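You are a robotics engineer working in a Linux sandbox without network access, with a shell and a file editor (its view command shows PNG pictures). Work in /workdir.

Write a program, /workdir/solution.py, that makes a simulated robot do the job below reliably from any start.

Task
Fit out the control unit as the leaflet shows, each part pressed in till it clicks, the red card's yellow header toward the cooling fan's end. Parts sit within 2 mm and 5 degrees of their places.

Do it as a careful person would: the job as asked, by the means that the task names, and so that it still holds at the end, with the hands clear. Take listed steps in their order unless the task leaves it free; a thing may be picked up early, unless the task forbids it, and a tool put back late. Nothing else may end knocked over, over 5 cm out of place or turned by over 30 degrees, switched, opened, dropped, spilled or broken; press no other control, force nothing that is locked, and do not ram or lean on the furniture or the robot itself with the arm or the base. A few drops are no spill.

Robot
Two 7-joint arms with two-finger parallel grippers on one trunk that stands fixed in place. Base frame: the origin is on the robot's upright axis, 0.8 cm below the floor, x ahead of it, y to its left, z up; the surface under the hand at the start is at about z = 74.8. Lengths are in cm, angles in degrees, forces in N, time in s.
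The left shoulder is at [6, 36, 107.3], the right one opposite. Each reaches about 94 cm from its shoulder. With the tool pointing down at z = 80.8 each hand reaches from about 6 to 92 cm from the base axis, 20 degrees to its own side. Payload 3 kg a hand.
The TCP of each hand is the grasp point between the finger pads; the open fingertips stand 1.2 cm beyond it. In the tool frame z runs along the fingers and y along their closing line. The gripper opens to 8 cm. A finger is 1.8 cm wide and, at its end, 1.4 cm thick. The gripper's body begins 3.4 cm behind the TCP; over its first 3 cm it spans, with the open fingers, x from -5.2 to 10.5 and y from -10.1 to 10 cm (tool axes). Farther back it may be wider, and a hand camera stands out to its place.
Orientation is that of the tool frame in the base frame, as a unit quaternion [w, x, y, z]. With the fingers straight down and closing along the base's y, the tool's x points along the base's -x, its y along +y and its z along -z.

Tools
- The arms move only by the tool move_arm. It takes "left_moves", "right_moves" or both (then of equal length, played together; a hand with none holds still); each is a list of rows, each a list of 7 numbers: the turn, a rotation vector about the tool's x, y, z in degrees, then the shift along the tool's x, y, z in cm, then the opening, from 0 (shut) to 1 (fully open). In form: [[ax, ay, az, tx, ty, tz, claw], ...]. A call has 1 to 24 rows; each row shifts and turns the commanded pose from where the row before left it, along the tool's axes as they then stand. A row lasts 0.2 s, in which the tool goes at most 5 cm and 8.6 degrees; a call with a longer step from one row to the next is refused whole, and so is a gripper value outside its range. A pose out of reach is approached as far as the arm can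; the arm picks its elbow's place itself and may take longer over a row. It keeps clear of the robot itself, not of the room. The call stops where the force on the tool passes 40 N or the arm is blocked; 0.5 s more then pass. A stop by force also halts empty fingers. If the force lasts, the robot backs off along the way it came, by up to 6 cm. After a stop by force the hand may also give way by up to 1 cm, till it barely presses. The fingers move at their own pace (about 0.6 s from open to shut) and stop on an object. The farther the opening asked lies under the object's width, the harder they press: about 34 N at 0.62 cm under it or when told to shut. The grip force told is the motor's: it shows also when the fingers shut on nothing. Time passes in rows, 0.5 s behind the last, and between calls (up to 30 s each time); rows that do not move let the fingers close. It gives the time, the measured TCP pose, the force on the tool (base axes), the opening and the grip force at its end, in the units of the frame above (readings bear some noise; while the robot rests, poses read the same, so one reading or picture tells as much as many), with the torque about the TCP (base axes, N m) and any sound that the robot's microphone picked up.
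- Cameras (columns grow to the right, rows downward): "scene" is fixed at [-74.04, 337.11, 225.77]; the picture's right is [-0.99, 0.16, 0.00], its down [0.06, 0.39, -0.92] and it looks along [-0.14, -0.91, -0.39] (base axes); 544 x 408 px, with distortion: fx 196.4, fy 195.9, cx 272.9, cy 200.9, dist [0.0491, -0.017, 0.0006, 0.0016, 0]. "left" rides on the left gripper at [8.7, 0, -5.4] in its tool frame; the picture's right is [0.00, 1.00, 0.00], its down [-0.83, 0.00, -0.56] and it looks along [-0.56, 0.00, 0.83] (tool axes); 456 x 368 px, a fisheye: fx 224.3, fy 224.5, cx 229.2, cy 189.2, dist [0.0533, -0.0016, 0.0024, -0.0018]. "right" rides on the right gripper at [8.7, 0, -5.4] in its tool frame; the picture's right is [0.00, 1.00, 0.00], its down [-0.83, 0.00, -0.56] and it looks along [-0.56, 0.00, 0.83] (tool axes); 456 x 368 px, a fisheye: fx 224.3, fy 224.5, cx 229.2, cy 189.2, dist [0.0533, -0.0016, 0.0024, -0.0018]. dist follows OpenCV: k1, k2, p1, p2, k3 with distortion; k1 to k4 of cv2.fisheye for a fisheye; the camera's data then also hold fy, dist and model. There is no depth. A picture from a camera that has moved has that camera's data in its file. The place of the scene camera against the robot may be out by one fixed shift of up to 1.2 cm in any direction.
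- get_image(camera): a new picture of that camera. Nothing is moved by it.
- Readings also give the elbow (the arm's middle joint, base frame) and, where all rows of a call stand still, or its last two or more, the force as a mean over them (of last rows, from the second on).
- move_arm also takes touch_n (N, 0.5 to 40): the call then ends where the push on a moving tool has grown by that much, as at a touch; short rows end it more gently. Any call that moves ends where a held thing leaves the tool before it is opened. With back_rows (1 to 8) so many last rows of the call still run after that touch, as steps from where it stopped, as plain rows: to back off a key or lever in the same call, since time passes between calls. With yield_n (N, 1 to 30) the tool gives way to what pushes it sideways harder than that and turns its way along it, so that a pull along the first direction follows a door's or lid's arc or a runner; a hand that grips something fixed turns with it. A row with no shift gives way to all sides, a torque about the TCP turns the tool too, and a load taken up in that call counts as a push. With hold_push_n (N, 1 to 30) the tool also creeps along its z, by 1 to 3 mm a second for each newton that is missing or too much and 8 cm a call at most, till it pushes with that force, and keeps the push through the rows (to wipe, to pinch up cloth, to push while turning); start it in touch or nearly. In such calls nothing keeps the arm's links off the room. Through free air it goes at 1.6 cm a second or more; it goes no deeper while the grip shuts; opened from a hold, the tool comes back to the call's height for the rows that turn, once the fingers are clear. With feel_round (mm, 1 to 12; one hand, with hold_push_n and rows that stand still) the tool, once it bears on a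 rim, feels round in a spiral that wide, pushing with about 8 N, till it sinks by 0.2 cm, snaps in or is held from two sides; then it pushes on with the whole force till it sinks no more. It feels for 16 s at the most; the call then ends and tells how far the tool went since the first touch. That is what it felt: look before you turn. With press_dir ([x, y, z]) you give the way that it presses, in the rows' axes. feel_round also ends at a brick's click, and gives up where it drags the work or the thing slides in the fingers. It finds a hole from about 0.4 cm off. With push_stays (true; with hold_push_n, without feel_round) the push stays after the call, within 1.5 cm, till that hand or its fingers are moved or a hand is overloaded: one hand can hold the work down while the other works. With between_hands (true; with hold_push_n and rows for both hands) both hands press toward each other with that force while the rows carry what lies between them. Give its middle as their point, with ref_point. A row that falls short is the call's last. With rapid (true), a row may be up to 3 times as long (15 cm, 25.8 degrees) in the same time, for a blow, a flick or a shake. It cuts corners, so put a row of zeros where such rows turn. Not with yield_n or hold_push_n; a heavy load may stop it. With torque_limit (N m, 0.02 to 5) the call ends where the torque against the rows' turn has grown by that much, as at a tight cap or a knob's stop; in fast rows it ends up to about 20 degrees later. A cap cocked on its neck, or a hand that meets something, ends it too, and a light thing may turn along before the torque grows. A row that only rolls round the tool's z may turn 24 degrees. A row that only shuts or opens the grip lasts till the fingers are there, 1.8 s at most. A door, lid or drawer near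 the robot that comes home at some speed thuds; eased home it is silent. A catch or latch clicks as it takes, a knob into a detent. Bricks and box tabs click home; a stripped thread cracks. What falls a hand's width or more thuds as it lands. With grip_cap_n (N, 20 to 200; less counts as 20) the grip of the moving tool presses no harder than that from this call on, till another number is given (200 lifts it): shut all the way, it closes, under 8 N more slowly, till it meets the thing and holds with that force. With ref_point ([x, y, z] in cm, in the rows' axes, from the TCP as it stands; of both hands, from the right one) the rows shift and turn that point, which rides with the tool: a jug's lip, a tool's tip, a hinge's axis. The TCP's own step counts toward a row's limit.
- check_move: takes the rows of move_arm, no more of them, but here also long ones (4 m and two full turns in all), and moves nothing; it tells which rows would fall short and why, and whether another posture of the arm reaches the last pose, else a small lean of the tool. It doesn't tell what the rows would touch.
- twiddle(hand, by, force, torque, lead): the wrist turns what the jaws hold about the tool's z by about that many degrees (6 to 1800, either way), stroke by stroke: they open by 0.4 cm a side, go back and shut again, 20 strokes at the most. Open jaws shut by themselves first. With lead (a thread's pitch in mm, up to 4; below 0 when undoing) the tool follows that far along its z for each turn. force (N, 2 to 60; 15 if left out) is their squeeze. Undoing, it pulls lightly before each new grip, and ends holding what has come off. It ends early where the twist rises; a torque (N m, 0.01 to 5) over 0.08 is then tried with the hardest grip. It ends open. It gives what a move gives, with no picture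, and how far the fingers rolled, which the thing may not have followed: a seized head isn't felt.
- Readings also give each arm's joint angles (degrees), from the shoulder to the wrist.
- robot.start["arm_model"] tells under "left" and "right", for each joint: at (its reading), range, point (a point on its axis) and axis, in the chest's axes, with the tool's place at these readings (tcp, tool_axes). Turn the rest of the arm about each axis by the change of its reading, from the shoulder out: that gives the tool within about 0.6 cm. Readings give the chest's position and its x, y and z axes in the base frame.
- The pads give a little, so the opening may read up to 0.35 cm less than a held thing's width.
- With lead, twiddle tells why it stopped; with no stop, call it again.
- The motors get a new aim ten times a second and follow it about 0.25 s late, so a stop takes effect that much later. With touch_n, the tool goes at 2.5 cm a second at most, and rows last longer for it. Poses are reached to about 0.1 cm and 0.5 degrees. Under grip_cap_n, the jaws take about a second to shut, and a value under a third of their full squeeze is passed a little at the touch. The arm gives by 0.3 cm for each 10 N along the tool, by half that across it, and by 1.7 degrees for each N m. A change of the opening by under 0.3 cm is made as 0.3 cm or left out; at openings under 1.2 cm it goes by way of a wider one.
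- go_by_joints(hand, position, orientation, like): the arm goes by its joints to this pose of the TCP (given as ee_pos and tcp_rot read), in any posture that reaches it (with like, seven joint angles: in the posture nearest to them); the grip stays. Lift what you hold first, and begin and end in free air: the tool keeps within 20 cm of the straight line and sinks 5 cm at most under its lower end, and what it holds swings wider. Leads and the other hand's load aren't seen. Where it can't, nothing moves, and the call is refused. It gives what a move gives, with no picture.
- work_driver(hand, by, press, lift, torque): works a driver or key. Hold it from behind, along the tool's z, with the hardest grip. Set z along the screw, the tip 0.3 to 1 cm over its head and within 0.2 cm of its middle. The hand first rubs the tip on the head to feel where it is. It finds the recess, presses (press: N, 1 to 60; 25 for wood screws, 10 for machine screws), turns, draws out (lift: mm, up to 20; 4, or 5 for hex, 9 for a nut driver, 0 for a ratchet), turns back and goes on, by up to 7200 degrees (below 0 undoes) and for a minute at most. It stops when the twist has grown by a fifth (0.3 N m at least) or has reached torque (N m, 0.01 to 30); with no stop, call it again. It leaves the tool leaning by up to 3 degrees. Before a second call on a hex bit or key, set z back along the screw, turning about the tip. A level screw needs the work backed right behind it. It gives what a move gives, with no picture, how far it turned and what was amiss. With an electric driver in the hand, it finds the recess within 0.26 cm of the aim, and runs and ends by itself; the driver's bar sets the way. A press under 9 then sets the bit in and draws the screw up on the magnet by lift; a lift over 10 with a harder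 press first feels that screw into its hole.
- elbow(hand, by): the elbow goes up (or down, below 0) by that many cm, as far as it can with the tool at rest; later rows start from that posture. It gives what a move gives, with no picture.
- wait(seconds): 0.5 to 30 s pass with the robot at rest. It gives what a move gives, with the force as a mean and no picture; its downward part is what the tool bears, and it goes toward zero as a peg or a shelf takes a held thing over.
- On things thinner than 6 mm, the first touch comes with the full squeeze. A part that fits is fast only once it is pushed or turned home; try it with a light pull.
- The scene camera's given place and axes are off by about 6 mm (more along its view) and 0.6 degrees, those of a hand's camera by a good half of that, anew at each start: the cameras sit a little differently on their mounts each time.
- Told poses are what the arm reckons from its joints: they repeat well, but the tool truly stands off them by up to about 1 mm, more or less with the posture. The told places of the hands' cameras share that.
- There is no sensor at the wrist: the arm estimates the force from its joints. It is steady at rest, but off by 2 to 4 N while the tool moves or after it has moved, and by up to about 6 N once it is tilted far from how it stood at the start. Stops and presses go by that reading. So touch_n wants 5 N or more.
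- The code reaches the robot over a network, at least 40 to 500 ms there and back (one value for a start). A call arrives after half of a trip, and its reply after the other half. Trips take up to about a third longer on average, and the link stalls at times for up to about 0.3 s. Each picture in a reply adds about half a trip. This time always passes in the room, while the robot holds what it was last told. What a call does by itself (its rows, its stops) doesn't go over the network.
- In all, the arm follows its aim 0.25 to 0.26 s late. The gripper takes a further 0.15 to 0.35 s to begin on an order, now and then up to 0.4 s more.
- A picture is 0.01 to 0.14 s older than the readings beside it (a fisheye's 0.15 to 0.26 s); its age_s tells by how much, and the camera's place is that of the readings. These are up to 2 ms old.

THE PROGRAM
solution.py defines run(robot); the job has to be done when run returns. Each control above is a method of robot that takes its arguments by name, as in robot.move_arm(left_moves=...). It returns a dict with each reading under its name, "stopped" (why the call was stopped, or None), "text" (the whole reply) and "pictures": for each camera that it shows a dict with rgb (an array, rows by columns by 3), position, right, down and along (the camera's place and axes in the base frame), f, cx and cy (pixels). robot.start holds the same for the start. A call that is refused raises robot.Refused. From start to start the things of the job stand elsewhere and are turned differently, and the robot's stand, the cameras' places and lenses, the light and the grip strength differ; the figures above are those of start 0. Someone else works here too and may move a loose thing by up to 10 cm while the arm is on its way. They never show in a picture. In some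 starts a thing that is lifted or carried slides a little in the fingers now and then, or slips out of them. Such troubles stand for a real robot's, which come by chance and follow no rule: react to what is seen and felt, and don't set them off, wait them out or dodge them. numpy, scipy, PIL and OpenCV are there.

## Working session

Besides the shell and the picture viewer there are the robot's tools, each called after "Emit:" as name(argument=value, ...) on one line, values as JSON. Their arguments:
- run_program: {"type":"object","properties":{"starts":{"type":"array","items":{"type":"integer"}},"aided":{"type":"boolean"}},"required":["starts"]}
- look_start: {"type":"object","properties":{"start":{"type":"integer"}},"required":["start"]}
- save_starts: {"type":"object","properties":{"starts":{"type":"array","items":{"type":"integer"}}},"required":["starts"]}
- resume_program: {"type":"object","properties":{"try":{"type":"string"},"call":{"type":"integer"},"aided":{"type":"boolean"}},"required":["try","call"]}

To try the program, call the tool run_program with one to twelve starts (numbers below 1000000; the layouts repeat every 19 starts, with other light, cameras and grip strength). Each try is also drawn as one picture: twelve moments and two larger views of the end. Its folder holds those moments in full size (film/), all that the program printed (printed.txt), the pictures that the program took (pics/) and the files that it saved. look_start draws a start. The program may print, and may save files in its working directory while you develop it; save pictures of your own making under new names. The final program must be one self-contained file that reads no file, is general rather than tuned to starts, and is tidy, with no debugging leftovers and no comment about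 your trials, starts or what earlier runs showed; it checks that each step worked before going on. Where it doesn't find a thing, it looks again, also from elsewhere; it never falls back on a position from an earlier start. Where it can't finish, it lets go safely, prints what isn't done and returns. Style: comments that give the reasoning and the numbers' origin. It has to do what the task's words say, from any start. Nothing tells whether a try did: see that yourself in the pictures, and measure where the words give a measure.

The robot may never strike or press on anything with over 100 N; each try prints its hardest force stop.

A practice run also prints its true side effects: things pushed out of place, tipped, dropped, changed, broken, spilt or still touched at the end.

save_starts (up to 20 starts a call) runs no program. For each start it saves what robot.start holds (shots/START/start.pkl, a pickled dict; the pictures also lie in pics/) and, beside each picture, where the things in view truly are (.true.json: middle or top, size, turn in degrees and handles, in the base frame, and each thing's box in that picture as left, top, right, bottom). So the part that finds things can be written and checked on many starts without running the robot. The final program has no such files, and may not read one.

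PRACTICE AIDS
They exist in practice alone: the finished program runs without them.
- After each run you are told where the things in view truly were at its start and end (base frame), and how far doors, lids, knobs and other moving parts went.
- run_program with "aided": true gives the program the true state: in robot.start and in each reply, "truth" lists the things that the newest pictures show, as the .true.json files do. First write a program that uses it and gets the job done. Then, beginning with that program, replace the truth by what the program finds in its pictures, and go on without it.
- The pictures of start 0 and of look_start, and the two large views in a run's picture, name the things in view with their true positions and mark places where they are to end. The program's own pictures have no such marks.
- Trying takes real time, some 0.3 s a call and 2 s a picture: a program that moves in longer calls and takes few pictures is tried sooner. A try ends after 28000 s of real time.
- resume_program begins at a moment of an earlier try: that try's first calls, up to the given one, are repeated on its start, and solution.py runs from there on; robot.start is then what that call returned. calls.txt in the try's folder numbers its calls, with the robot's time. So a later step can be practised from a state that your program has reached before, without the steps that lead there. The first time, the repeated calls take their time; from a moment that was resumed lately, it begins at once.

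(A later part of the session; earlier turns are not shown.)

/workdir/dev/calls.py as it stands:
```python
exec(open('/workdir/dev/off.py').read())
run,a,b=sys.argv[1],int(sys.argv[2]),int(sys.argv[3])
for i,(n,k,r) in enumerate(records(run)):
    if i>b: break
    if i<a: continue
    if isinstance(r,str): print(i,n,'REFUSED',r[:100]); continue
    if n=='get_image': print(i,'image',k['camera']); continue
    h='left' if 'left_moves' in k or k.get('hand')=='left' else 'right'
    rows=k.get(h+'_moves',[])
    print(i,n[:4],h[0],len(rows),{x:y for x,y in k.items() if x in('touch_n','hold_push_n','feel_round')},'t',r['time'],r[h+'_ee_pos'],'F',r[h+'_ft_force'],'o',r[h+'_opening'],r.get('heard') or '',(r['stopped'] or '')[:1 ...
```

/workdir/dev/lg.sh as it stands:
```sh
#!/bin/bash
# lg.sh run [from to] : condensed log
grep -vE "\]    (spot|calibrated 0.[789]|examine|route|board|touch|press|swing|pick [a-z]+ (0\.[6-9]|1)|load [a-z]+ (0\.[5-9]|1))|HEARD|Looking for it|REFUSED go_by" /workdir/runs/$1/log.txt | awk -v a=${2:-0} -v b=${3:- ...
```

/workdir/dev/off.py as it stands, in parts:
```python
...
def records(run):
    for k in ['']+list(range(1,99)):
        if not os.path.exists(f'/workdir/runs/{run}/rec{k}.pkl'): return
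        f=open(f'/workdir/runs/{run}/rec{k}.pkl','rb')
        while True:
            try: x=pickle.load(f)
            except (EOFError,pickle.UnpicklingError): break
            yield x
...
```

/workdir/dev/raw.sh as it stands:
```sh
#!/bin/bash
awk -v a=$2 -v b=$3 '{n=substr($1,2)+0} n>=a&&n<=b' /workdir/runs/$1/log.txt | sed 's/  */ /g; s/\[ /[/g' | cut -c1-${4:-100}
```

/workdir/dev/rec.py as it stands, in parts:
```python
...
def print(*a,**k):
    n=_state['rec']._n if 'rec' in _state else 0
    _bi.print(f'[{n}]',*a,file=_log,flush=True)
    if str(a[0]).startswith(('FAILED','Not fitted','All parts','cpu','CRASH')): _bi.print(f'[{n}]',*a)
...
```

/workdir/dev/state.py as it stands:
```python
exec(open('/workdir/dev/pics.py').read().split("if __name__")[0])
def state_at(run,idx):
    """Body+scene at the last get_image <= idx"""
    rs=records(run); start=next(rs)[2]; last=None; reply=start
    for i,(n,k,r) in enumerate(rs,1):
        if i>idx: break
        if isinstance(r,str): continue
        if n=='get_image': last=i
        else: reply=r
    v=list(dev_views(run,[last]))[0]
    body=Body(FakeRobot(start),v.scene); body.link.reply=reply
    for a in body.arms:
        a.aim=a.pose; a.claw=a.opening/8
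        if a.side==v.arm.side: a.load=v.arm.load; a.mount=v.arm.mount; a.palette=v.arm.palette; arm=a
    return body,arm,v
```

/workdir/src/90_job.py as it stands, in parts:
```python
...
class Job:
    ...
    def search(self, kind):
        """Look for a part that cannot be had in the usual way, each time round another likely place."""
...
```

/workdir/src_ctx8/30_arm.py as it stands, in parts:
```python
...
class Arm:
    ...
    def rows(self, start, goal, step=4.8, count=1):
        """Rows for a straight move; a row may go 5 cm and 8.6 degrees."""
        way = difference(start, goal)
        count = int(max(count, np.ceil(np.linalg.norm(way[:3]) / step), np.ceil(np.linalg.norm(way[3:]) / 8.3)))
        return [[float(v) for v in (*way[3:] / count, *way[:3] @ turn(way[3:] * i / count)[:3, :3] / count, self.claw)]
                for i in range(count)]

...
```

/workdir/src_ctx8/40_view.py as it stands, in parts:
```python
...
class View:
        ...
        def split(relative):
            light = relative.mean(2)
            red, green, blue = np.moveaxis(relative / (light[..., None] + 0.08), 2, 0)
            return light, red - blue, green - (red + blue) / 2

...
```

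Emit:
run_program(starts=[174,175,176,178,182,183,186,187,188,190,191,192])

```text
start 174: the program ran to its end; ended at 1459 s after 722 calls; force stops 0; side effects: none; picture: runs/029_start174/film.png
truly, at the start (base frame, cm): control chassis middle [61.8, 11.8, 75.2], turned -88.0 degrees; plug-in relay middle [64.8, 42.8, 74.2], turned 145.0 degrees; plug-in relay middle [50.3, 43.7, 74.2], turned 62.0 degrees; plug-in relay middle [45.2, 29.4, 74.2], turned -127.0 degrees; cartridge fuse middle [68.9, 32.4, 73.7], turned -76.0 degrees; cartridge fuse middle [63.6, 52.7, 73.7], turned 91.0 degrees; cartridge fuse middle [57.9, 32.8, 73.7], turned -169.0 degrees; three-way terminal block middle [46.1, 35.4, 73.9], turned -27.0 degrees; five-way terminal block middle [74.3, 32.6, 73.9], turned 58.0 degrees; two-way terminal block middle [41.6, 6.6, 73.9], turned -69.0 degrees; four-way terminal block middle [71.2, 56.6, 73.9], turned -22.0 degrees; encoder module middle [74.5, -13.3, 73.9], turned -67.0 degrees; cooling fan middle [88.2, -17.1, 73.9], turned -130.0 degrees; board pillar middle [43.0, 11.1, 73.8], turned -28.0 degrees; board pillar middle [66.1, -10.4, 73.8], turned 175.0 degrees; board pillar middle [76.5, -1.9, 73.8], turned 128.0 degrees
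truly, at the end (base frame, cm): control chassis middle [61.8, 11.8, 75.2], turned -88.0 degrees; plug-in relay middle [67.6, 23.9, 76.8], turned 93.0 degrees; plug-in relay middle [67.7, 19.4, 76.8], turned 92.0 degrees; plug-in relay middle [67.8, 15.0, 76.8], turned -88.0 degrees; cartridge fuse middle [61.5, 20.9, 76.3], turned 92.0 degrees; cartridge fuse middle [61.6, 17.3, 76.2], turned 93.0 degrees; five-way terminal block middle [54.9, 15.6, 76.1], turned -87.0 degrees; two-way terminal block middle [55.2, 8.6, 76.1], turned 92.0 degrees; four-way terminal block middle [55.4, 1.7, 76.1], turned 92.0 degrees; encoder module middle [68.0, 10.0, 77.0], turned -88.0 degrees; cooling fan middle [68.1, 2.1, 77.5], turned -88.0 degrees; board pillar middle [60.0, 10.8, 76.3], turned 150.0 degrees; board pillar middle [60.3, 1.8, 76.3], turned -109.0 degrees; board pillar middle [63.7, 2.0, 76.3], turned -178.0 degrees; logic card middle [61.8, 6.4, 77.9], turned -88.0 degrees; ear plug tub middle [47.9, -90.7, 75.6], turned -88.0 degrees
[722] All parts are fitted.
[722] cpu 108 time 1459.0

start 175: the program ran to its end; ended at 3242 s after 1405 calls; force stops 0; side effects: cu terminal3 on the floor; picture: runs/029_start175/film.png
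truly, at the start (base frame, cm): control chassis middle [71.2, 11.9, 76.9], turned -78.0 degrees; plug-in relay middle [61.8, 43.3, 75.8], turned -113.0 degrees; plug-in relay middle [65.5, 30.7, 75.8], turned 180.0 degrees; plug-in relay middle [53.4, 37.3, 75.8], turned 147.0 degrees; cartridge fuse middle [44.6, 23.6, 75.3], turned 148.0 degrees; cartridge fuse middle [62.7, 51.8, 75.3], turned -64.0 degrees; cartridge fuse middle [53.8, 58.1, 75.3], turned -130.0 degrees; three-way terminal block middle [75.0, 39.5, 75.5], turned 155.0 degrees; five-way terminal block middle [50.0, 30.2, 75.5], turned 44.0 degrees; two-way terminal block middle [58.5, 31.4, 75.5], turned -56.0 degrees; four-way terminal block middle [46.8, 42.9, 75.5], turned 160.0 degrees; encoder module middle [91.0, -14.7, 75.5], turned 16.0 degrees; cooling fan middle [51.4, -10.6, 75.5], turned 158.0 degrees; board pillar middle [52.9, 11.6, 75.3], turned -43.0 degrees; board pillar middle [57.0, -26.9, 75.3], turned 93.0 degrees; board pillar middle [67.9, -22.5, 75.3], turned -141.0 degrees
truly, at the end (base frame, cm): control chassis middle [71.2, 11.9, 76.9], turned -78.0 degrees; plug-in relay middle [75.0, 25.9, 78.6], turned -77.0 degrees; plug-in relay middle [76.0, 21.2, 78.6], turned -78.0 degrees; plug-in relay middle [77.0, 16.4, 78.6], turned -78.0 degrees; cartridge fuse middle [68.4, 25.1, 78.0], turned -78.0 degrees; cartridge fuse middle [69.2, 21.4, 78.0], turned 101.0 degrees; cartridge fuse middle [69.9, 17.7, 78.1], turned -78.0 degrees; three-way terminal block middle [32.6, -25.8, 2.0], turned -65.0 degrees; five-way terminal block middle [63.1, 14.6, 77.9], turned 102.0 degrees; two-way terminal block middle [64.7, 7.2, 77.9], turned -78.0 degrees; four-way terminal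 block middle [66.3, -0.2, 77.9], turned -78.0 degrees; encoder module middle [78.1, 11.2, 78.8], turned 102.0 degrees; cooling fan middle [79.7, 2.7, 79.4], turned 102.0 degrees; board pillar middle [75.0, 1.7, 78.1], turned -170.0 degrees; board pillar middle [69.4, 10.4, 78.1], turned -19.0 degrees; board pillar middle [71.4, 0.9, 78.1], turned 154.0 degrees
[1405] Not fitted: 3-way terminal block
[1405] cpu 256 time 3241.7

start 176: the program ran to its end; ended at 1938 s after 927 calls; force stops 0; side effects: none; picture: runs/029_start176/film.png
truly, at the start (base frame, cm): control chassis middle [60.7, 3.1, 76.6], turned -104.0 degrees; plug-in relay middle [48.3, 11.5, 75.6], turned -74.0 degrees; plug-in relay middle [57.9, 42.4, 75.6], turned 162.0 degrees; plug-in relay middle [71.0, 35.2, 75.6], turned -119.0 degrees; cartridge fuse middle [75.1, 22.2, 75.2], turned 50.0 degrees; cartridge fuse middle [81.0, 34.9, 75.2], turned 19.0 degrees; cartridge fuse middle [56.2, 27.4, 75.2], turned 53.0 degrees; three-way terminal block middle [63.2, 28.3, 75.3], turned -127.0 degrees; five-way terminal block middle [77.4, 10.5, 75.3], turned -121.0 degrees; two-way terminal block middle [81.1, 26.1, 75.3], turned 170.0 degrees; four-way terminal block middle [42.7, 3.1, 75.3], turned -164.0 degrees; encoder module middle [70.7, -38.4, 75.3], turned -130.0 degrees; cooling fan middle [43.1, -26.1, 75.4], turned 179.0 degrees; board pillar middle [72.9, -11.3, 75.2], turned -162.0 degrees; board pillar middle [51.4, 29.2, 75.2], turned 15.0 degrees; board pillar middle [67.6, -17.5, 75.2], turned -144.0 degrees
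truly, at the end (base frame, cm): control chassis middle [60.6, 3.1, 76.6], turned -104.0 degrees; plug-in relay middle [69.3, 12.9, 78.2], turned 76.0 degrees; plug-in relay middle [68.2, 8.7, 78.1], turned 76.0 degrees; plug-in relay middle [67.2, 4.5, 78.1], turned 76.0 degrees; cartridge fuse middle [63.6, 14.9, 77.6], turned 76.0 degrees; cartridge fuse middle [62.7, 11.6, 77.7], turned 76.0 degrees; cartridge fuse middle [61.9, 8.2, 77.7], turned 76.0 degrees; three-way terminal block middle [56.8, 15.1, 77.5], turned -104.0 degrees; five-way terminal block middle [55.1, 8.5, 77.5], turned 76.0 degrees; two-way terminal block middle [53.5, 1.9, 77.5], turned -104.0 degrees; four-way terminal block middle [51.8, -4.8, 77.5], turned 76.0 degrees; encoder module middle [66.0, -0.3, 78.3], turned -105.0 degrees; cooling fan middle [63.9, -7.8, 78.9], turned 166.0 degrees; board pillar middle [58.6, 2.6, 77.7], turned 82.0 degrees; board pillar middle [59.7, -6.7, 77.7], turned -115.0 degrees; board pillar middle [56.4, -5.9, 77.7], turned 149.0 degrees
[927] All parts are fitted.
[927] cpu 148 time 1938.2

start 178: the program ran to its end; ended at 1623 s after 699 calls; force stops 0; side effects: none; picture: runs/029_start178/film.png
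truly, at the start (base frame, cm): control chassis middle [56.1, -1.8, 75.2], turned -96.0 degrees; plug-in relay middle [53.8, 26.1, 74.2], turned -174.0 degrees; plug-in relay middle [50.8, 42.0, 74.2], turned -39.0 degrees; plug-in relay middle [55.6, 32.5, 74.2], turned 29.0 degrees; cartridge fuse middle [73.6, 20.2, 73.7], turned -118.0 degrees; cartridge fuse middle [72.1, 43.8, 73.7], turned 5.0 degrees; cartridge fuse middle [41.5, 27.0, 73.7], turned 75.0 degrees; three-way terminal block middle [62.8, 38.6, 73.9], turned -153.0 degrees; five-way terminal block middle [39.7, -11.2, 73.9], turned 35.0 degrees; two-way terminal block middle [65.0, 21.0, 73.9], turned 15.0 degrees; four-way terminal block middle [32.7, -9.0, 73.9], turned -96.0 degrees; encoder module middle [64.5, -31.7, 73.9], turned 63.0 degrees; cooling fan middle [71.6, -24.8, 73.9], turned -102.0 degrees; board pillar middle [45.7, 15.7, 73.8], turned 95.0 degrees; board pillar middle [47.9, 20.5, 73.8], turned 170.0 degrees; board pillar middle [53.6, -38.3, 73.8], turned 148.0 degrees
truly, at the end (base frame, cm): control chassis middle [56.1, -1.8, 75.2], turned -96.0 degrees; plug-in relay middle [62.6, 0.4, 76.8], turned -97.0 degrees; plug-in relay middle [63.1, 4.9, 76.8], turned 83.0 degrees; plug-in relay middle [63.6, 9.5, 76.8], turned 84.0 degrees; cartridge fuse middle [57.5, 10.6, 76.2], turned 84.0 degrees; cartridge fuse middle [57.1, 7.1, 76.3], turned 84.0 degrees; cartridge fuse middle [56.7, 3.7, 76.2], turned -97.0 degrees; three-way terminal block middle [50.5, 9.9, 76.2], turned 84.0 degrees; five-way terminal block middle [49.8, 2.9, 76.2], turned 84.0 degrees; two-way terminal block middle [49.0, -4.1, 76.2], turned -96.0 degrees; four-way terminal block middle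 [48.2, -11.0, 76.2], turned 84.0 degrees; encoder module middle [62.1, -4.5, 77.0], turned -96.0 degrees; cooling fan middle [61.0, -12.4, 77.6], turned -6.0 degrees; board pillar middle [53.1, -11.6, 76.3], turned 129.0 degrees; board pillar middle [56.5, -11.9, 76.3], turned -172.0 degrees; logic card middle [55.3, -7.3, 78.0], turned -97.0 degrees
[699] All parts are fitted.
[699] cpu 116 time 1623.3

start 182: the program ran to its end; ended at 1340 s after 632 calls; force stops 0; side effects: none; picture: runs/029_start182/film.png
truly, at the start (base frame, cm): control chassis middle [59.5, -2.6, 75.8], turned -71.0 degrees; plug-in relay middle [62.4, 30.9, 74.7], turned 40.0 degrees; plug-in relay middle [60.2, 46.7, 74.7], turned 129.0 degrees; plug-in relay middle [63.1, 24.3, 74.7], turned 172.0 degrees; cartridge fuse middle [38.9, 1.8, 74.2], turned 136.0 degrees; cartridge fuse middle [40.8, 14.7, 74.2], turned 107.0 degrees; cartridge fuse middle [39.8, 35.8, 74.2], turned 98.0 degrees; three-way terminal block middle [68.7, 30.5, 74.4], turned 81.0 degrees; five-way terminal block middle [37.0, 8.0, 74.4], turned -103.0 degrees; two-way terminal block middle [43.1, 28.9, 74.4], turned 22.0 degrees; four-way terminal block middle [51.1, 27.3, 74.4], turned -29.0 degrees; encoder module middle [53.9, -35.3, 74.4], turned -14.0 degrees; cooling fan middle [38.2, -14.0, 74.5], turned 16.0 degrees; board pillar middle [46.0, 34.0, 74.3], turned -81.0 degrees; board pillar middle [34.7, -4.0, 74.3], turned -35.0 degrees; board pillar middle [41.7, 21.2, 74.3], turned 132.0 degrees
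truly, at the end (base frame, cm): control chassis middle [59.5, -2.6, 75.8], turned -71.0 degrees; plug-in relay middle [64.7, 2.6, 77.5], turned 109.0 degrees; plug-in relay middle [63.1, 7.1, 77.5], turned 109.0 degrees; plug-in relay middle [61.5, 11.6, 77.5], turned 110.0 degrees; cartridge fuse middle [55.2, 10.0, 76.9], turned 109.0 degrees; cartridge fuse middle [56.4, 6.5, 76.9], turned -70.0 degrees; cartridge fuse middle [57.6, 2.9, 76.9], turned 109.0 degrees; three-way terminal block middle [48.8, 6.1, 76.8], turned -71.0 degrees; five-way terminal block middle [51.3, -1.0, 76.8], turned 109.0 degrees; two-way terminal block middle [53.7, -8.0, 76.8], turned -71.0 degrees; four-way terminal block middle [56.2, -15.0, 76.8], turned 109.0 degrees; encoder module middle [66.4, -2.5, 77.7], turned -71.0 degrees; cooling fan middle [69.1, -10.6, 78.3], turned 19.0 degrees; board pillar middle [61.1, -13.3, 77.0], turned 169.0 degrees; board pillar middle [64.5, -12.1, 77.0], turned -161.0 degrees; board pillar middle [58.0, -4.3, 77.0], turned 170.0 degrees
[632] All parts are fitted.
[632] cpu 97 time 1339.5

start 183: the program ran to its end; ended at 1680 s after 804 calls; force stops 1, the hardest at 116 N; side effects: none; picture: runs/029_start183/film.png
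truly, at the start (base frame, cm): control chassis middle [62.7, 0.3, 76.2], turned 111.0 degrees; plug-in relay middle [63.8, 40.4, 75.2], turned -90.0 degrees; plug-in relay middle [54.8, 20.7, 75.2], turned 155.0 degrees; plug-in relay middle [43.3, 24.6, 75.2], turned -147.0 degrees; cartridge fuse middle [42.9, 29.8, 74.8], turned 169.0 degrees; cartridge fuse middle [84.7, 28.7, 74.8], turned 13.0 degrees; cartridge fuse middle [44.0, 17.0, 74.8], turned 92.0 degrees; three-way terminal block middle [58.0, 31.8, 75.0], turned 25.0 degrees; five-way terminal block middle [42.9, -8.2, 75.0], turned 153.0 degrees; two-way terminal block middle [54.0, 30.1, 75.0], turned 0.0 degrees; four-way terminal block middle [68.9, 23.6, 75.0], turned 16.0 degrees; encoder module middle [71.2, -19.7, 75.0], turned -95.0 degrees; cooling fan middle [47.7, -35.6, 75.0], turned -77.0 degrees; board pillar middle [39.8, -28.2, 74.8], turned 5.0 degrees; board pillar middle [42.0, 5.7, 74.8], turned -120.0 degrees; board pillar middle [49.1, -24.3, 74.8], turned -91.0 degrees
truly, at the end (base frame, cm): control chassis middle [62.5, 0.3, 76.2], turned 111.0 degrees; plug-in relay middle [57.9, -4.6, 77.8], turned 111.0 degrees; plug-in relay middle [59.5, -8.7, 77.7], turned 110.0 degrees; plug-in relay middle [61.0, -12.9, 77.8], turned -68.0 degrees; cartridge fuse middle [66.8, -11.1, 77.2], turned -69.0 degrees; cartridge fuse middle [65.6, -8.0, 77.3], turned 111.0 degrees; cartridge fuse middle [64.4, -4.7, 77.2], turned 111.0 degrees; three-way terminal block middle [72.5, -7.4, 77.2], turned -69.0 degrees; five-way terminal block middle [70.1, -1.0, 77.2], turned 111.0 degrees; two-way terminal block middle [67.7, 5.4, 77.2], turned -69.0 degrees; four-way terminal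 block middle [65.3, 11.7, 77.2], turned 111.0 degrees; encoder module middle [56.2, -0.1, 78.0], turned -70.0 degrees; cooling fan middle [53.6, 7.3, 78.5], turned 110.0 degrees; board pillar middle [60.8, 0.7, 77.3], turned 21.0 degrees; board pillar middle [57.7, 8.9, 77.3], turned 21.0 degrees; board pillar middle [60.8, 10.1, 77.3], turned -21.0 degrees
[804] All parts are fitted.
[804] cpu 140 time 1679.5

start 186: the program ran to its end; ended at 2067 s after 833 calls; force stops 0; side effects: none; picture: runs/029_start186/film.png
truly, at the start (base frame, cm): control chassis middle [49.3, 16.7, 77.1], turned 103.0 degrees; plug-in relay middle [66.3, 30.1, 76.1], turned 9.0 degrees; plug-in relay middle [62.0, 37.2, 76.1], turned 140.0 degrees; plug-in relay middle [31.4, 34.1, 76.1], turned 62.0 degrees; cartridge fuse middle [54.7, 38.2, 75.6], turned 141.0 degrees; cartridge fuse middle [33.5, 48.8, 75.6], turned 163.0 degrees; cartridge fuse middle [64.9, 13.9, 75.6], turned -172.0 degrees; three-way terminal block middle [58.2, 48.5, 75.7], turned -100.0 degrees; five-way terminal block middle [38.7, 41.3, 75.7], turned 141.0 degrees; two-way terminal block middle [34.2, -1.7, 75.7], turned -104.0 degrees; four-way terminal block middle [48.5, 39.0, 75.7], turned -163.0 degrees; encoder module middle [62.9, -23.2, 75.7], turned 126.0 degrees; cooling fan middle [59.2, -7.1, 75.8], turned 64.0 degrees; board pillar middle [32.4, 22.0, 75.6], turned 30.0 degrees; board pillar middle [50.0, -3.8, 75.6], turned -38.0 degrees; board pillar middle [67.7, 1.6, 75.6], turned -110.0 degrees
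truly, at the end (base frame, cm): control chassis middle [49.2, 16.7, 77.1], turned 103.0 degrees; cartridge fuse middle [52.2, 3.5, 78.3], turned -76.0 degrees; three-way terminal block middle [59.0, 6.7, 78.2], turned 103.0 degrees; five-way terminal block middle [57.3, 14.1, 78.2], turned 103.0 degrees; four-way terminal block middle [54.0, 28.8, 78.2], turned -77.0 degrees; cooling fan middle [40.5, 25.8, 79.7], turned -167.0 degrees; board pillar middle [45.3, 26.9, 78.3], turned -167.0 degrees; board pillar middle [48.9, 27.7, 78.3], turned 13.0 degrees; logic card middle [48.1, 22.5, 80.1], turned 103.0 degrees; screw carton middle [78.8, 74.1, 78.3], turned -88.0 degrees; leaflet middle [77.9, 33.9, 88.5], turned -85.0 degrees; ear plug tub middle [49.1, -90.7, 77.6], turned -81.0 degrees; lens cleaner bottle middle [57.6, -93.4, 78.7], turned -81.0 degrees
[833] All parts are fitted.
[833] cpu 111 time 2066.6

start 187: the program ran to its end; ended at 1554 s after 680 calls; force stops 0; side effects: none; picture: runs/029_start187/film.png
truly, at the start (base frame, cm): control chassis middle [52.4, -9.9, 75.4], turned -94.0 degrees; plug-in relay middle [39.3, -17.0, 74.4], turned 11.0 degrees; plug-in relay middle [46.2, 24.6, 74.4], turned 142.0 degrees; plug-in relay middle [60.7, 13.2, 74.4], turned -135.0 degrees; cartridge fuse middle [64.6, 7.9, 74.0], turned 38.0 degrees; cartridge fuse middle [62.4, 27.2, 74.0], turned 126.0 degrees; cartridge fuse middle [47.5, 19.1, 74.0], turned 17.0 degrees; three-way terminal block middle [31.2, 8.2, 74.1], turned -126.0 degrees; five-way terminal block middle [50.0, 31.8, 74.1], turned -124.0 degrees; two-way terminal block middle [68.9, 1.4, 74.1], turned 96.0 degrees; four-way terminal block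 middle [53.3, 15.7, 74.1], turned -64.0 degrees; encoder module middle [54.1, -42.5, 74.1], turned 161.0 degrees; cooling fan middle [34.2, -24.3, 74.2], turned 71.0 degrees; board pillar middle [60.1, -31.8, 74.0], turned -113.0 degrees; board pillar middle [68.2, -6.8, 74.0], turned -143.0 degrees; board pillar middle [37.5, -5.6, 74.0], turned -81.0 degrees
truly, at the end (base frame, cm): control chassis middle [52.4, -9.9, 75.4], turned -94.0 degrees; plug-in relay middle [59.2, 1.2, 76.9], turned 86.0 degrees; plug-in relay middle [58.9, -3.2, 76.9], turned 86.0 degrees; plug-in relay middle [58.6, -7.5, 76.9], turned 85.0 degrees; cartridge fuse middle [53.2, 2.1, 76.4], turned 86.0 degrees; cartridge fuse middle [53.0, -1.2, 76.4], turned 87.0 degrees; cartridge fuse middle [52.8, -4.6, 76.4], turned 86.0 degrees; three-way terminal block middle [46.6, 1.2, 76.3], turned 86.0 degrees; five-way terminal block middle [46.1, -5.6, 76.3], turned 86.0 degrees; two-way terminal block middle [45.6, -12.3, 76.3], turned -94.0 degrees; four-way terminal block middle [45.1, -19.1, 76.3], turned 86.0 degrees; encoder module middle [58.2, -12.3, 77.1], turned -95.0 degrees; cooling fan middle [57.5, -20.0, 77.7], turned -4.0 degrees; board pillar middle [53.8, -11.0, 76.5], turned 177.0 degrees; board pillar middle [50.5, -10.8, 76.5], turned 159.0 degrees; board pillar middle [53.1, -19.7, 76.5], turned 175.0 degrees
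[680] All parts are fitted.
[680] cpu 109 time 1554.0

start 188: the program ran to its end; ended at 1796 s after 813 calls; force stops 1, the hardest at 40 N; side effects: none; picture: runs/029_start188/film.png
truly, at the start (base frame, cm): control chassis middle [68.2, 7.1, 77.0], turned -86.0 degrees; plug-in relay middle [70.3, 43.2, 76.0], turned 20.0 degrees; plug-in relay middle [43.6, 17.6, 76.0], turned 7.0 degrees; plug-in relay middle [61.3, 32.3, 76.0], turned 123.0 degrees; cartridge fuse middle [78.0, 26.5, 75.5], turned 160.0 degrees; cartridge fuse middle [72.0, 31.8, 75.5], turned -135.0 degrees; cartridge fuse middle [69.3, 37.5, 75.5], turned -88.0 degrees; three-way terminal block middle [77.4, 34.2, 75.7], turned -166.0 degrees; five-way terminal block middle [50.0, -10.5, 75.7], turned 47.0 degrees; two-way terminal block middle [50.2, 11.7, 75.7], turned -88.0 degrees; four-way terminal block middle [59.6, 50.0, 75.7], turned 178.0 degrees; encoder module middle [58.7, -26.3, 75.7], turned 75.0 degrees; cooling fan middle [79.8, -18.2, 75.7], turned -64.0 degrees; board pillar middle [84.2, -1.2, 75.5], turned -28.0 degrees; board pillar middle [50.1, 2.8, 75.5], turned 122.0 degrees; board pillar middle [55.6, 3.1, 75.5], turned 106.0 degrees
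truly, at the end (base frame, cm): control chassis middle [68.2, 7.1, 77.0], turned -86.0 degrees; plug-in relay middle [74.5, 10.7, 78.7], turned 94.0 degrees; plug-in relay middle [74.1, 15.5, 78.7], turned -86.0 degrees; plug-in relay middle [73.8, 20.1, 78.7], turned -86.0 degrees; cartridge fuse middle [67.3, 20.2, 78.1], turned 94.0 degrees; cartridge fuse middle [67.5, 16.5, 78.1], turned 94.0 degrees; cartridge fuse middle [67.8, 12.9, 78.2], turned 94.0 degrees; five-way terminal block middle [60.8, 10.8, 78.0], turned -86.0 degrees; two-way terminal block middle [61.3, 3.5, 78.0], turned -86.0 degrees; four-way terminal block middle [61.8, -3.8, 78.0], turned -86.0 degrees; encoder module middle [74.9, 5.6, 78.9], turned -85.0 degrees; cooling fan middle [75.2, -2.9, 79.5], turned -176.0 degrees; board pillar middle [70.5, -3.2, 78.2], turned 33.0 degrees; board pillar middle [66.9, -3.4, 78.2], turned 154.0 degrees; board pillar middle [66.3, 6.0, 78.2], turned 161.0 degrees; logic card middle [68.4, 1.4, 79.9], turned -86.0 degrees
[813] All parts are fitted.
[813] cpu 150 time 1796.2

start 190: the program ran to its end; ended at 1421 s after 701 calls; force stops 0; side effects: none; picture: runs/029_start190/film.png
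truly, at the start (base frame, cm): control chassis middle [64.1, 9.9, 77.0], turned 80.0 degrees; plug-in relay middle [62.1, 43.4, 75.9], turned 145.0 degrees; plug-in relay middle [43.1, 30.1, 75.9], turned -9.0 degrees; plug-in relay middle [78.7, 33.2, 75.9], turned 25.0 degrees; cartridge fuse middle [58.2, 33.8, 75.4], turned -115.0 degrees; cartridge fuse middle [62.2, 56.1, 75.4], turned 70.0 degrees; cartridge fuse middle [45.7, 19.9, 75.4], turned 153.0 degrees; three-way terminal block middle [67.8, 33.1, 75.6], turned 45.0 degrees; five-way terminal block middle [46.3, 42.1, 75.6], turned -135.0 degrees; two-way terminal block middle [69.1, 39.6, 75.6], turned -149.0 degrees; four-way terminal block middle [73.9, 46.5, 75.6], turned -107.0 degrees; encoder module middle [69.0, -32.9, 75.6], turned 10.0 degrees; cooling fan middle [46.2, -20.8, 75.6], turned 120.0 degrees; board pillar middle [48.2, 48.2, 75.4], turned 45.0 degrees; board pillar middle [65.2, -16.9, 75.4], turned -136.0 degrees; board pillar middle [73.8, -12.8, 75.4], turned -83.0 degrees
truly, at the end (base frame, cm): control chassis middle [64.1, 9.9, 77.0], turned 80.0 degrees; plug-in relay middle [55.4, -1.7, 78.7], turned 80.0 degrees; plug-in relay middle [56.2, 3.0, 78.7], turned 81.0 degrees; plug-in relay middle [57.0, 7.8, 78.7], turned 80.0 degrees; cartridge fuse middle [61.8, -3.4, 78.2], turned -99.0 degrees; cartridge fuse middle [62.5, 0.3, 78.1], turned -99.0 degrees; cartridge fuse middle [63.1, 4.1, 78.1], turned -100.0 degrees; three-way terminal block middle [69.3, -3.0, 78.0], turned 80.0 degrees; five-way terminal block middle [70.6, 4.4, 78.0], turned -100.0 degrees; two-way terminal block middle [71.8, 11.8, 78.0], turned -99.0 degrees; four-way terminal block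 middle [73.1, 19.2, 78.0], turned -100.0 degrees; encoder module middle [57.9, 13.1, 78.9], turned -99.0 degrees; cooling fan middle [59.5, 21.5, 79.5], turned -100.0 degrees; board pillar middle [64.3, 20.7, 78.2], turned -23.0 degrees; board pillar middle [67.9, 20.1, 78.2], turned -161.0 degrees; board pillar middle [66.3, 10.6, 78.2], turned -39.0 degrees
[701] All parts are fitted.
[701] cpu 106 time 1420.9

start 191: the program ran to its end; ended at 1497 s after 722 calls; force stops 0; side effects: none; picture: runs/029_start191/film.png
truly, at the start (base frame, cm): control chassis middle [74.8, -6.0, 75.6], turned -97.0 degrees; plug-in relay middle [80.0, 26.6, 74.5], turned 36.0 degrees; plug-in relay middle [49.4, -2.1, 74.5], turned 76.0 degrees; plug-in relay middle [85.7, 14.2, 74.5], turned -137.0 degrees; cartridge fuse middle [64.9, 23.3, 74.0], turned 0.0 degrees; cartridge fuse middle [62.1, 15.3, 74.0], turned 153.0 degrees; cartridge fuse middle [60.6, 8.5, 74.0], turned -93.0 degrees; three-way terminal block middle [56.2, -2.7, 74.1], turned 148.0 degrees; five-way terminal block middle [55.9, -21.6, 74.1], turned 24.0 degrees; two-way terminal block middle [54.9, 2.3, 74.1], turned 54.0 degrees; four-way terminal block middle [57.9, -11.8, 74.1], turned 108.0 degrees; encoder module middle [43.4, -37.9, 74.1], turned -105.0 degrees; cooling fan middle [86.9, -30.1, 74.2], turned -53.0 degrees; board pillar middle [68.4, -27.6, 74.0], turned 58.0 degrees; board pillar middle [63.5, -49.0, 74.0], turned 32.0 degrees; board pillar middle [47.4, 3.9, 74.0], turned 55.0 degrees
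truly, at the end (base frame, cm): control chassis middle [74.8, -6.0, 75.6], turned -97.0 degrees; plug-in relay middle [82.9, 6.1, 77.2], turned 83.0 degrees; plug-in relay middle [82.4, 1.3, 77.2], turned -96.0 degrees; plug-in relay middle [81.8, -3.6, 77.2], turned 83.0 degrees; cartridge fuse middle [76.3, 7.4, 76.7], turned -97.0 degrees; cartridge fuse middle [75.9, 3.6, 76.7], turned 84.0 degrees; cartridge fuse middle [75.5, -0.1, 76.7], turned -96.0 degrees; three-way terminal block middle [68.9, 6.6, 76.6], turned -96.0 degrees; five-way terminal block middle [68.0, -0.9, 76.6], turned 83.0 degrees; two-way terminal block middle [67.2, -8.4, 76.6], turned 83.0 degrees; four-way terminal block middle [66.3, -15.9, 76.6], turned -96.0 degrees; encoder module middle [81.2, -8.9, 77.4], turned -97.0 degrees; cooling fan middle [80.0, -17.5, 78.1], turned -7.0 degrees; board pillar middle [71.6, -16.5, 76.8], turned -48.0 degrees; board pillar middle [75.2, -16.9, 76.8], turned 140.0 degrees; board pillar middle [72.7, -6.9, 76.8], turned -43.0 degrees
[722] All parts are fitted.
[722] cpu 148 time 1497.2

start 192: the program ran to its end; ended at 1652 s after 688 calls; force stops 0; side effects: none; picture: runs/029_start192/film.png
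truly, at the start (base frame, cm): control chassis middle [51.4, 10.9, 75.9], turned 85.0 degrees; plug-in relay middle [62.0, 39.1, 74.9], turned -40.0 degrees; plug-in relay middle [45.1, 46.3, 74.9], turned 150.0 degrees; plug-in relay middle [49.7, 37.9, 74.9], turned -78.0 degrees; cartridge fuse middle [68.0, 21.8, 74.5], turned -86.0 degrees; cartridge fuse middle [61.4, 55.9, 74.5], turned 65.0 degrees; cartridge fuse middle [53.7, 32.0, 74.5], turned 119.0 degrees; three-way terminal block middle [50.8, 58.3, 74.6], turned 76.0 degrees; five-way terminal block middle [35.4, 1.5, 74.6], turned 173.0 degrees; two-way terminal block middle [64.7, 25.5, 74.6], turned 104.0 degrees; four-way terminal block middle [41.0, 39.6, 74.6], turned -18.0 degrees; encoder module middle [52.8, -27.3, 74.6], turned 157.0 degrees; cooling fan middle [37.2, -12.7, 74.7], turned -120.0 degrees; board pillar middle [59.8, 31.3, 74.5], turned -97.0 degrees; board pillar middle [34.5, 22.8, 74.5], turned -155.0 degrees; board pillar middle [36.1, 7.7, 74.5], turned 91.0 degrees
truly, at the end (base frame, cm): control chassis middle [51.4, 10.9, 75.9], turned 85.0 degrees; cartridge fuse middle [50.3, -1.1, 76.9], turned 84.0 degrees; cartridge fuse middle [50.6, 2.2, 76.9], turned 85.0 degrees; cartridge fuse middle [50.9, 5.6, 76.9], turned 85.0 degrees; three-way terminal block middle [57.0, -0.2, 76.8], turned 85.0 degrees; five-way terminal block middle [57.5, 6.5, 76.8], turned 85.0 degrees; two-way terminal block middle [58.1, 13.2, 76.8], turned 85.0 degrees; four-way terminal block middle [58.7, 19.9, 76.8], turned -95.0 degrees; cooling fan middle [46.4, 21.0, 78.2], turned -95.0 degrees; board pillar middle [50.7, 20.6, 77.0], turned -4.0 degrees; board pillar middle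 [50.0, 12.0, 77.0], turned -5.0 degrees; board pillar middle [54.0, 20.3, 77.0], turned -34.0 degrees; logic card middle [52.0, 16.1, 78.5], turned 85.0 degrees; ear plug tub middle [41.8, -89.1, 76.5], turned -87.0 degrees; lens cleaner bottle middle [50.0, -92.6, 77.5], turned -87.0 degrees
[688] All parts are fitted.
[688] cpu 95 time 1651.6
```

```bash
cd /workdir; python3 - <<'E'
exec(open('/workdir/dev/state.py').read())
for run in ('029_start183','029_start188'):
    for i,(n,k,r) in enumerate(records(run)):
        if isinstance(r,dict) and 'passed its limit' in (r.get('stopped') or ''): print(run,i,n,[x for x in k],r['stopped'][:200])
E
dev/lg.sh 029_start183; dev/lg.sh 029_start175 0 800
```

```text
029_start183 222 move_arm ['right_moves', 'hold_push_n', 'press_dir', 'feel_round'] stopped in row 4 (right hand): the force on the tool passed its limit at 116 N (the readings are from after the stop); the commanded pose is now the measured one
029_start188 311 move_arm ['left_moves', 'hold_push_n', 'press_dir', 'feel_round'] stopped in row 4 (left hand): the force on the tool passed its limit at 40 N (the readings are from after the stop); the commanded pose is now the measured one
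[21] rest [62.9 -28.6] 0.58 0.45 1.0|[60] rest [63.3 -28.7] 0.58 0.46 1.0|ok|ok|ok|ok|[234] the cooling fan did not click in.|[263] rest [63.4 -28.8] 0.59 0.52 1.0|ok|ok|ok|[387] load right 0.12 0.98 [0.46 0. 0.17] [0. 0.8 -0. ]|ok|[417] load left 0.35 0.35 [-0.04 -0. -0.09] [-0. -0.6 0. ]|ok|ok|[486] load left 0.4 0.4 [-0.02 0.01 -0.05] [0. -0.4 -0. ]|ok|ok|ok|ok|ok|[645] SLIP|[682] SLIP|[698] locate 2-way blk [46. 36.4 75.1] 0.48|[717] located [46.11 35.89 75.02] [-1. -0. -0.01] 0.94|ok|ok|[804] All parts are fitted.|[804] cpu 140 time 1679.5|
[21] rest [66.9 -13.7] 0.28 0.55 0.92|[60] rest [66.6 -13.8] 0.28 0.5 0.92|ok|ok|ok|ok|ok|ok|[391] SLIP|ok|ok|ok|[521] load right 0.35 0.35 [0.01 -0. 0.01] [-0. 0.1 -0. ]|ok|ok|ok|ok|[680] SLIP|[696] locate 3-way blk [62.7 14.1 78.9] 0.08|[717] rest [66.5 -13.3] 0.58 0.74 1.08|[738] rest [66.5 -13.3] 0.57 0.76 1.08|[752] locate 3-way blk [63.9 8.5 78.1] 0.33|[771] locate 3-way blk [63.9 8.5 78.1] 0.1|[771] no 3-way blk is in sight.|[792] rest [66.5 -13.4] 0.57 0.76 1.08|
```

```bash
cd /workdir && dev/raw.sh 029_start183 196 290 | cut -c1-130; python3 dev/calls.py 029_start183 216 234 | grep -v "wait\|image" | cut -c1-150; python3 - <<'E'
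exec(open('/workdir/dev/state.py').read())
for i,(n,k,r) in enumerate(records('029_start183')):
    if i in (222,): print(k,r['text'][:900])
E
echo; python3 dev/calls.py 029_start175 668 682 | grep -v "wait\|image" | cut -c1-150
```

```text
[196] press {'feel_round': 4} 0.07 1 [-0.12 -0.08] [1.2, -1.7, 1.0]
[198] The encoder module is in.
[201] examine cooling fan [1.07 nan] 0.34 1.0
[205] examine cooling fan [1.1 nan] 0.38 1.0
[208] pick right 1.0 [0.03 -0.01 0. 0. 0. -0. ] 0.0
[214] load right 0.9 0.9 [0.01 0.01 -0.03] [-0. -0.3 0. ]
[214] route right right True 6.4 466.4
[218] load right 0.75 0.75 [0.02 0. -0. ] [-0. -0.4 0. ]
[218] board 0.96 [-0.01 -0.01 0.05 0. 0. 0.06]
[221] touch 0.4 0 [0.12 0.06 -0.4 0.1 0.23 0.32]
[222] press {'feel_round': 4} 0.05 0 [0.06 0.01] [0.6, -0.1, 1.1]
[223] press {} 0.03 0 [0.11 -0. ] [-9.7, -10.0, 28.4]
[227] load right 0.55 0.55 [-0.1 -0.01 -0.12] [0.1 -0.6 -0. ]
[227] board 0.94 [0.03 -0. 0.05 0. 0. -0.01]
[230] touch 0.3 0 [0.02 -0.03 -0.3 -0.09 0.12 -0.04]
[231] press {'feel_round': 4} 0.16 0 [-0.05 0.07] [2.1, 1.2, -0.1]
[232] press {} 0.15 0 [-0.01 0.05] [-7.8, -9.4, 31.3]
[234] Looking again: the cooling fan did not click in.
[234] route right right False 1.0 509.8
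[237] load right 0.83 0.83 [-0.02 0.01 -0.08] [0.4 2.5 -0.2]
[263] spot 1.56 0.9731622624296185
[263] rest [63.4 -28.8] 0.59 0.52 1.0
[267] examine cooling fan [1.03 nan] 0.36 1.0
[270] examine cooling fan [1.02 nan] 0.47 1.0
[273] pick left 1.0 [-0.01 -0.02 0. 0. 0. 0.21] 0.0
[279] load left 0.77 0.77 [-0.02 0.02 -0.03] [0.1 -0.6 -0.1]
[279] route left left True 6.7 586.7
[282] load left 0.62 0.62 [0.01 0. 0. ] [0.1 0.3 -0.1]
[282] board 0.84 [0.07 0.01 0.07 0. 0. -0.05]
[285] touch 0.36 0 [-0.03 -0.02 -0.36 -0.37 0.08 0.42]
[286] press {'feel_round': 4} -0.03 1 [-0.06 0.01] [-0.7, -0.9, 0.9]
[288] The cooling fan is in.
216 move r 3 {} t 473.8 [53.59, 7.23, 83.61] F [0.9, -1.0, -2.0] o 3.79  
219 move r 1 {} t 476.2 [53.56, 7.23, 83.62] F [0.4, -1.1, -2.7] o 3.79  
220 move r 7 {'touch_n': 8} t 478.3 [53.6, 7.21, 80.53] F [0.9, 0.0, -0.2] o 3.79  
221 move r 12 {'touch_n': 6} t 480.7 [53.62, 7.18, 79.76] F [1.0, -2.5, -1.7] o 3.79  stopped in row 9 (right hand): the force on the tool changed by 
222 move r 4 {'hold_push_n': 30, 'feel_round': 4} t 486.9 [53.55, 7.21, 79.41] F [0.6, -0.1, 1.1] o 3.85  stopped in row 4 (right hand): the force on 
223 move r 4 {'hold_push_n': 30} t 488.4 [53.59, 7.24, 79.39] F [-9.7, -10.0, 28.4] o 3.85  
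224 move r 2 {} t 489.4 [53.65, 7.17, 82.21] F [1.2, 0.0, -0.6] o 3.85  
225 move r 1 {} t 490.2 [53.59, 7.22, 83.62] F [2.0, 1.4, -0.5] o 3.85  
228 move r 1 {} t 493.3 [53.54, 7.33, 83.51] F [0.1, -0.6, -0.6] o 3.85  
229 move r 7 {'touch_n': 8} t 495.4 [53.53, 7.26, 80.39] F [3.0, -0.4, -1.1] o 3.85  
230 move r 12 {'touch_n': 6} t 497.8 [53.58, 7.29, 79.54] F [-0.3, -2.4, -1.2] o 3.84  stopped in row 9 (right hand): the force on the tool changed by
231 move r 4 {'hold_push_n': 30, 'feel_round': 4} t 506.3 [53.55, 7.18, 79.4] F [2.1, 1.2, -0.1] o 3.84  stopped in row 4 (right hand): it sank and be
232 move r 4 {'hold_push_n': 30} t 507.8 [53.58, 7.21, 79.39] F [-7.8, -9.4, 31.3] o 3.84  
233 move r 2 {} t 508.9 [53.59, 7.2, 82.04] F [-1.8, 0.4, -0.7] o 3.84  
234 move r 1 {} t 509.8 [53.58, 7.25, 83.49] F [0.0, 0.6, -1.5] o 3.84  
{'right_moves': [[0.0, 0.0, 0.0, 0.0, 0.0, 0.0, 0.0], [0.0, 0.0, 0.0, 0.0, 0.0, 0.0, 0.0], [0.0, 0.0, 0.0, 0.0, 0.0, 0.0, 0.0], [0.0, 0.0, 0.0, 0.0, 0.0, 0.0, 0.0]], 'hold_push_n': 30, 'press_dir': [-0.008889249162716325, 0.0021972599869148806, 0.9999580757701151], 'feel_round': 4} time: 486.9
left_ee_pos: [53.99, 58.09, 103.93]
left_tcp_rot: [0.003, 0.001, 1.0, 0.001]
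left_ft_force: [0.5, -1.0, 0.8]
left_mean force: [-0.17, -1.86, 0.24]
left_torque: [-0.06, -0.22, 0.15]
left_opening: 5.21
left_grasp_force: 0.0
left_joint angles: [21.2, -2.1, -45.6, 125.3, -1.8, 55.9, -23.5]
left_elbow: [12.42, 39.81, 139.11]
right_ee_pos: [53.55, 7.21, 79.41]
right_tcp_rot: [0.003, 0.984, 0.179, -0.009]
right_ft_force: [0.6, -0.1, 1.1]
right_mean force: [1.36, -1.04, 11.33]
right_torque: [0.08, -0.03, -0.21]
right_opening: 3.85
right_grasp_force: 43.9
right_joint angles: [25.1, 41.5, 18.0, 103.7, -18.6, 38.9, -146.9]
right_elbow: [29.19, -22.29, 125.81]
right joints allow a turn about the tool's z of: [310.0, -80.0]
the right tool went since the first touch: [-0.05, 0.01, -0.33]
chest position: [0.01, -0.01, 107.3]
chest axes: [[1.0, 0.0, 0.0], [0.0, 1.0, 0.0], [0.0, 0.0, 1.0]]
st

668 move l 4 {} t 1648.2 [74.58, 38.5, 83.83] F [1.5, 0.3, 1.1] o 2.59  
671 move l 24 {} t 1657.6 [56.13, -5.25, 86.44] F [1.1, 0.3, 1.4] o 2.59  
672 move l 8 {} t 1660.2 [68.94, -19.88, 87.27] F [0.9, -0.6, 1.3] o 2.59  
673 move r 16 {} t 1664.7 [69.23, -30.97, 95.61] F [-0.3, -2.3, 2.6] o 3.89  
674 move r 3 {} t 1666.2 [68.95, -24.38, 90.67] F [-2.8, -0.9, 4.8] o 3.89  
675 move r 6 {'touch_n': 8} t 1668.3 [68.93, -21.92, 88.86] F [-0.4, -1.0, 5.4] o 3.89  
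676 move r 1 {} t 1669.9 [68.92, -21.95, 88.88] F [-0.7, -1.0, 5.3] o 2.58  
677 move l 1 {} t 1671.5 [68.95, -19.84, 87.28] F [4.9, -0.2, 0.3] o 3.79  
678 move l 4 {} t 1673.4 [68.96, -11.08, 93.97] F [3.2, -0.4, 0.8] o 3.79  
679 move l 18 {} t 1677.9 [54.02, 58.03, 103.86] F [1.6, 1.2, 0.4] o 3.79  
680 move r 17 {} t 1680.6 [55.46, -2.7, 87.21] F [-0.8, -1.1, 2.9] o 0.0 thud stopped in row 8 (right hand): the held thing left the tool; the command
682 move r 5 {} t 1685.5 [60.09, -11.09, 94.77] F [-1.8, -1.8, 0.3] o 7.95  
```

```bash
cd /workdir && cat > dev/t88.py <<'E'
exec(open('/workdir/dev/state.py').read())
import re
# fan: TCP height over the bench at the pick and over the board at the click
for run in sys.argv[1:]:
    L=open(f'/workdir/runs/{run}/log.txt').read()
    a=int(re.search(r'\[(\d+)\] The encoder module is in',L)[1]); m=re.search(r'\[(\d+)\] The cooling fan is in',L)
    if not m: continue
    b=int(m[1]); out=[]; d=None
    for i,(n,k,r) in enumerate(records(run)):
        if i>b: break
        if isinstance(r,str): continue
        if n=='get_image': d=r['dev']
        if i>a and n=='move_arm':
            side='left' if 'left_moves' in k else 'right'; rows=k[side+'_moves']; S=d['scale']; z=r[side+'_ee_pos'][2]-1.2; top=d['board'][2,3]
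            if len(rows)==1 and rows[0]==[0.0]*7: out.append(f"depth {1.6*S-(z-top+1.6*S):.2f}")
            if 'hold_push_n' in k: out.append(f"tip {(z-top)/S:.2f}{'*' if r.get('heard') else ''}")
    print(run[9:],f'{S:.2f}',*out,end=' | ',flush=True)
E
ls runs | grep -E '^02[2369]' | xargs -n20 -P2 python3 dev/t88.py; python3 dev/calls.py 029_start183 209 212 | cut -c1-120; dev/raw.sh 029_start188 305 314
```

```text
165 1.04 depth 0.85 tip 2.82* | 166 0.99 depth 0.78 tip 2.85* | 167 1.08 depth 0.83 tip 2.86* | 105 0.96 depth 0.75 tip 2.83* | 107 0.98 depth 0.76 tip 2.83* | 75 1.06 depth 0.73 tip 2.95* | 174 0.99 depth 0.58 tip 3.01* | 175 1.07 depth 0.79 tip 2.85* | 110 1.08 depth 0.91 tip 2.79* | 176 0.97 depth 0.86 tip 2.73* | 125 1.07 depth 0.96 tip 2.69* | 178 1.00 depth 0.82 tip 2.81* | 182 1.06 depth 0.73 tip 2.91* | 134 1.08 depth 0.62 depth 0.97 tip 2.70* | 183 0.97 depth 1.07 tip 2.58 tip 2.56 tip 2.57 tip 2.56 depth 0.93 tip 2.65* | 186 1.08 depth 1.03 tip 2.66* | 142 0.94 depth 0.80 tip 2.75* | 187 0.96 depth 0.65 tip 2.95* | 150 1.05 depth 0.84 tip 2.82* | 188 1.05 depth 0.97 tip 2.69* | 190 1.07 depth 0.99 tip 2.69* | 191 1.08 depth 0.45 tip 3.16* | 158 1.03 depth 0.85 depth 0.34 depth -13.69 tip 3.23* | 192 0.96 depth 0.87 tip 2.69* | 58 1.08 depth 0.53 tip 3.11* | 61 1.08 depth 0.85 tip 2.82* | 63 1.03 depth 0.86 tip 2.81* | 64 1.00 depth 0.91 tip 2.73* | 74 1.05 depth 1.03 tip 2.64* | 158 1.03 depth 0.97 tip 2.64* | 160 0.98 depth 0.64 tip 2.86* | 161 0.94 depth 0.91 tip 2.67* | 162 0.96 depth 0.59 tip 2.99* | 163 1.07 depth 0.92 tip 2.76* | 164 0.97 depth 0.78 tip 2.79* | 209 move r 1 {} t 457.6 [47.75, -35.55, 83.02] F [0.3, -0.8, 0.8] o 5.1  
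210 move r 17 {'touch_n': 8} t 461.7 [47.87, -35.61, 75.82] F [-0.1, -0.2, 0.9] o 5.1  
211 move r 1 {} t 463.6 [47.87, -35.61, 75.83] F [-0.2, -0.2, 0.9] o 3.79  
212 move r 4 {} t 465.1 [47.78, -35.6, 83.67] F [1.9, -0.2, -0.9] o 3.79  
[307] load left 0.78 0.78 [-0.02 0. -0.02] [0. 0.9 -0. ]
[307] board 0.79 [0.05 0.01 0.02 0. 0. 0.2 ]
[310] touch 0.68 0 [-0.1 0. -0.68 0. 0.06 0.01]
[311] press {'feel_round': 4} 0.09 1 [0.14 0.08] [1.0, -0.3, 0.7]
[313] The encoder module is in.
```

```bash
cd /workdir && python3 - <<'E'
import re,os,numpy as np,collections
kinds=collections.defaultdict(list)
for run in sorted(os.listdir('runs')):
    if not re.match('02[679]',run): continue
    side=None; h={'left':[],'right':[]}; last=None
    for l in open(f'runs/{run}/log.txt'):
        m=re.search(r'route (\w+) (\w+) True',l)
        if m: side=m[2]
        m=re.search(r'press \{(.*)\} (\S+) 1 ',l)
        if m: last=float(m[2])
        m=re.search(r'The (.*) is in',l)
        if m and last is not None:
            k=m[1].split()[-1]; kinds[k].append(last)
            if k not in('fan','card'): h[side].append(last)
            last=None
    print(run[9:],*[f"{s[0]}{len(v)} {np.mean(v):.2f}±{np.std(v):.2f}" for s,v in h.items() if v],end=' | ')
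print(); print({k:(round(np.mean(v),2).item(),round(np.std(v),2).item()) for k,v in kinds.items()})
E
```

```text
158 l2 -0.04±0.02 r13 -0.03±0.07 | 160 l4 0.06±0.06 r11 -0.03±0.05 | 161 l4 -0.08±0.09 r11 0.04±0.06 | 162 l9 -0.04±0.11 r6 -0.03±0.08 | 163 l4 -0.03±0.04 r11 0.02±0.06 | 164 l7 -0.00±0.02 r8 -0.01±0.06 | 165 l5 -0.00±0.05 r10 0.03±0.03 | 166 l2 -0.04±0.01 r13 -0.00±0.04 | 167 l6 -0.11±0.18 r9 0.01±0.05 | 75 l4 0.00±0.06 r11 0.01±0.04 | 168 l7 -0.08±0.07 r3 -0.02±0.04 | 169 l8 -0.07±0.05 r7 -0.02±0.06 | 170 l4 -0.07±0.11 r11 -0.04±0.06 | 171 l5 -0.08±0.08 r10 0.03±0.06 | 172 l6 -0.02±0.05 r9 0.01±0.05 | 173 l5 0.02±0.04 r5 0.02±0.05 | 174 l3 0.01±0.15 r12 -0.01±0.03 | 175 l10 -0.02±0.06 r4 0.03±0.10 | 176 l6 -0.01±0.11 r9 -0.02±0.05 | 178 l3 -0.08±0.07 r12 -0.02±0.04 | 182 l5 -0.03±0.05 r10 -0.01±0.05 | 183 l6 -0.02±0.06 r9 -0.03±0.06 | 186 l4 -0.06±0.01 r11 0.01±0.07 | 187 l5 -0.04±0.08 r10 -0.02±0.05 | 188 l5 -0.03±0.09 r10 -0.00±0.07 | 190 l6 0.03±0.07 r9 0.03±0.04 | 191 l4 -0.03±0.02 r11 -0.02±0.09 | 192 l2 -0.07±0.07 r13 -0.01±0.06 | 
{'relay': (0.03, 0.06), 'module': (0.02, 0.05), 'fan': (-0.04, 0.05), 'fuse': (-0.01, 0.06), 'pillar': (-0.08, 0.08), 'card': (0.02, 0.03), 'block': (0.01, 0.05)}
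```

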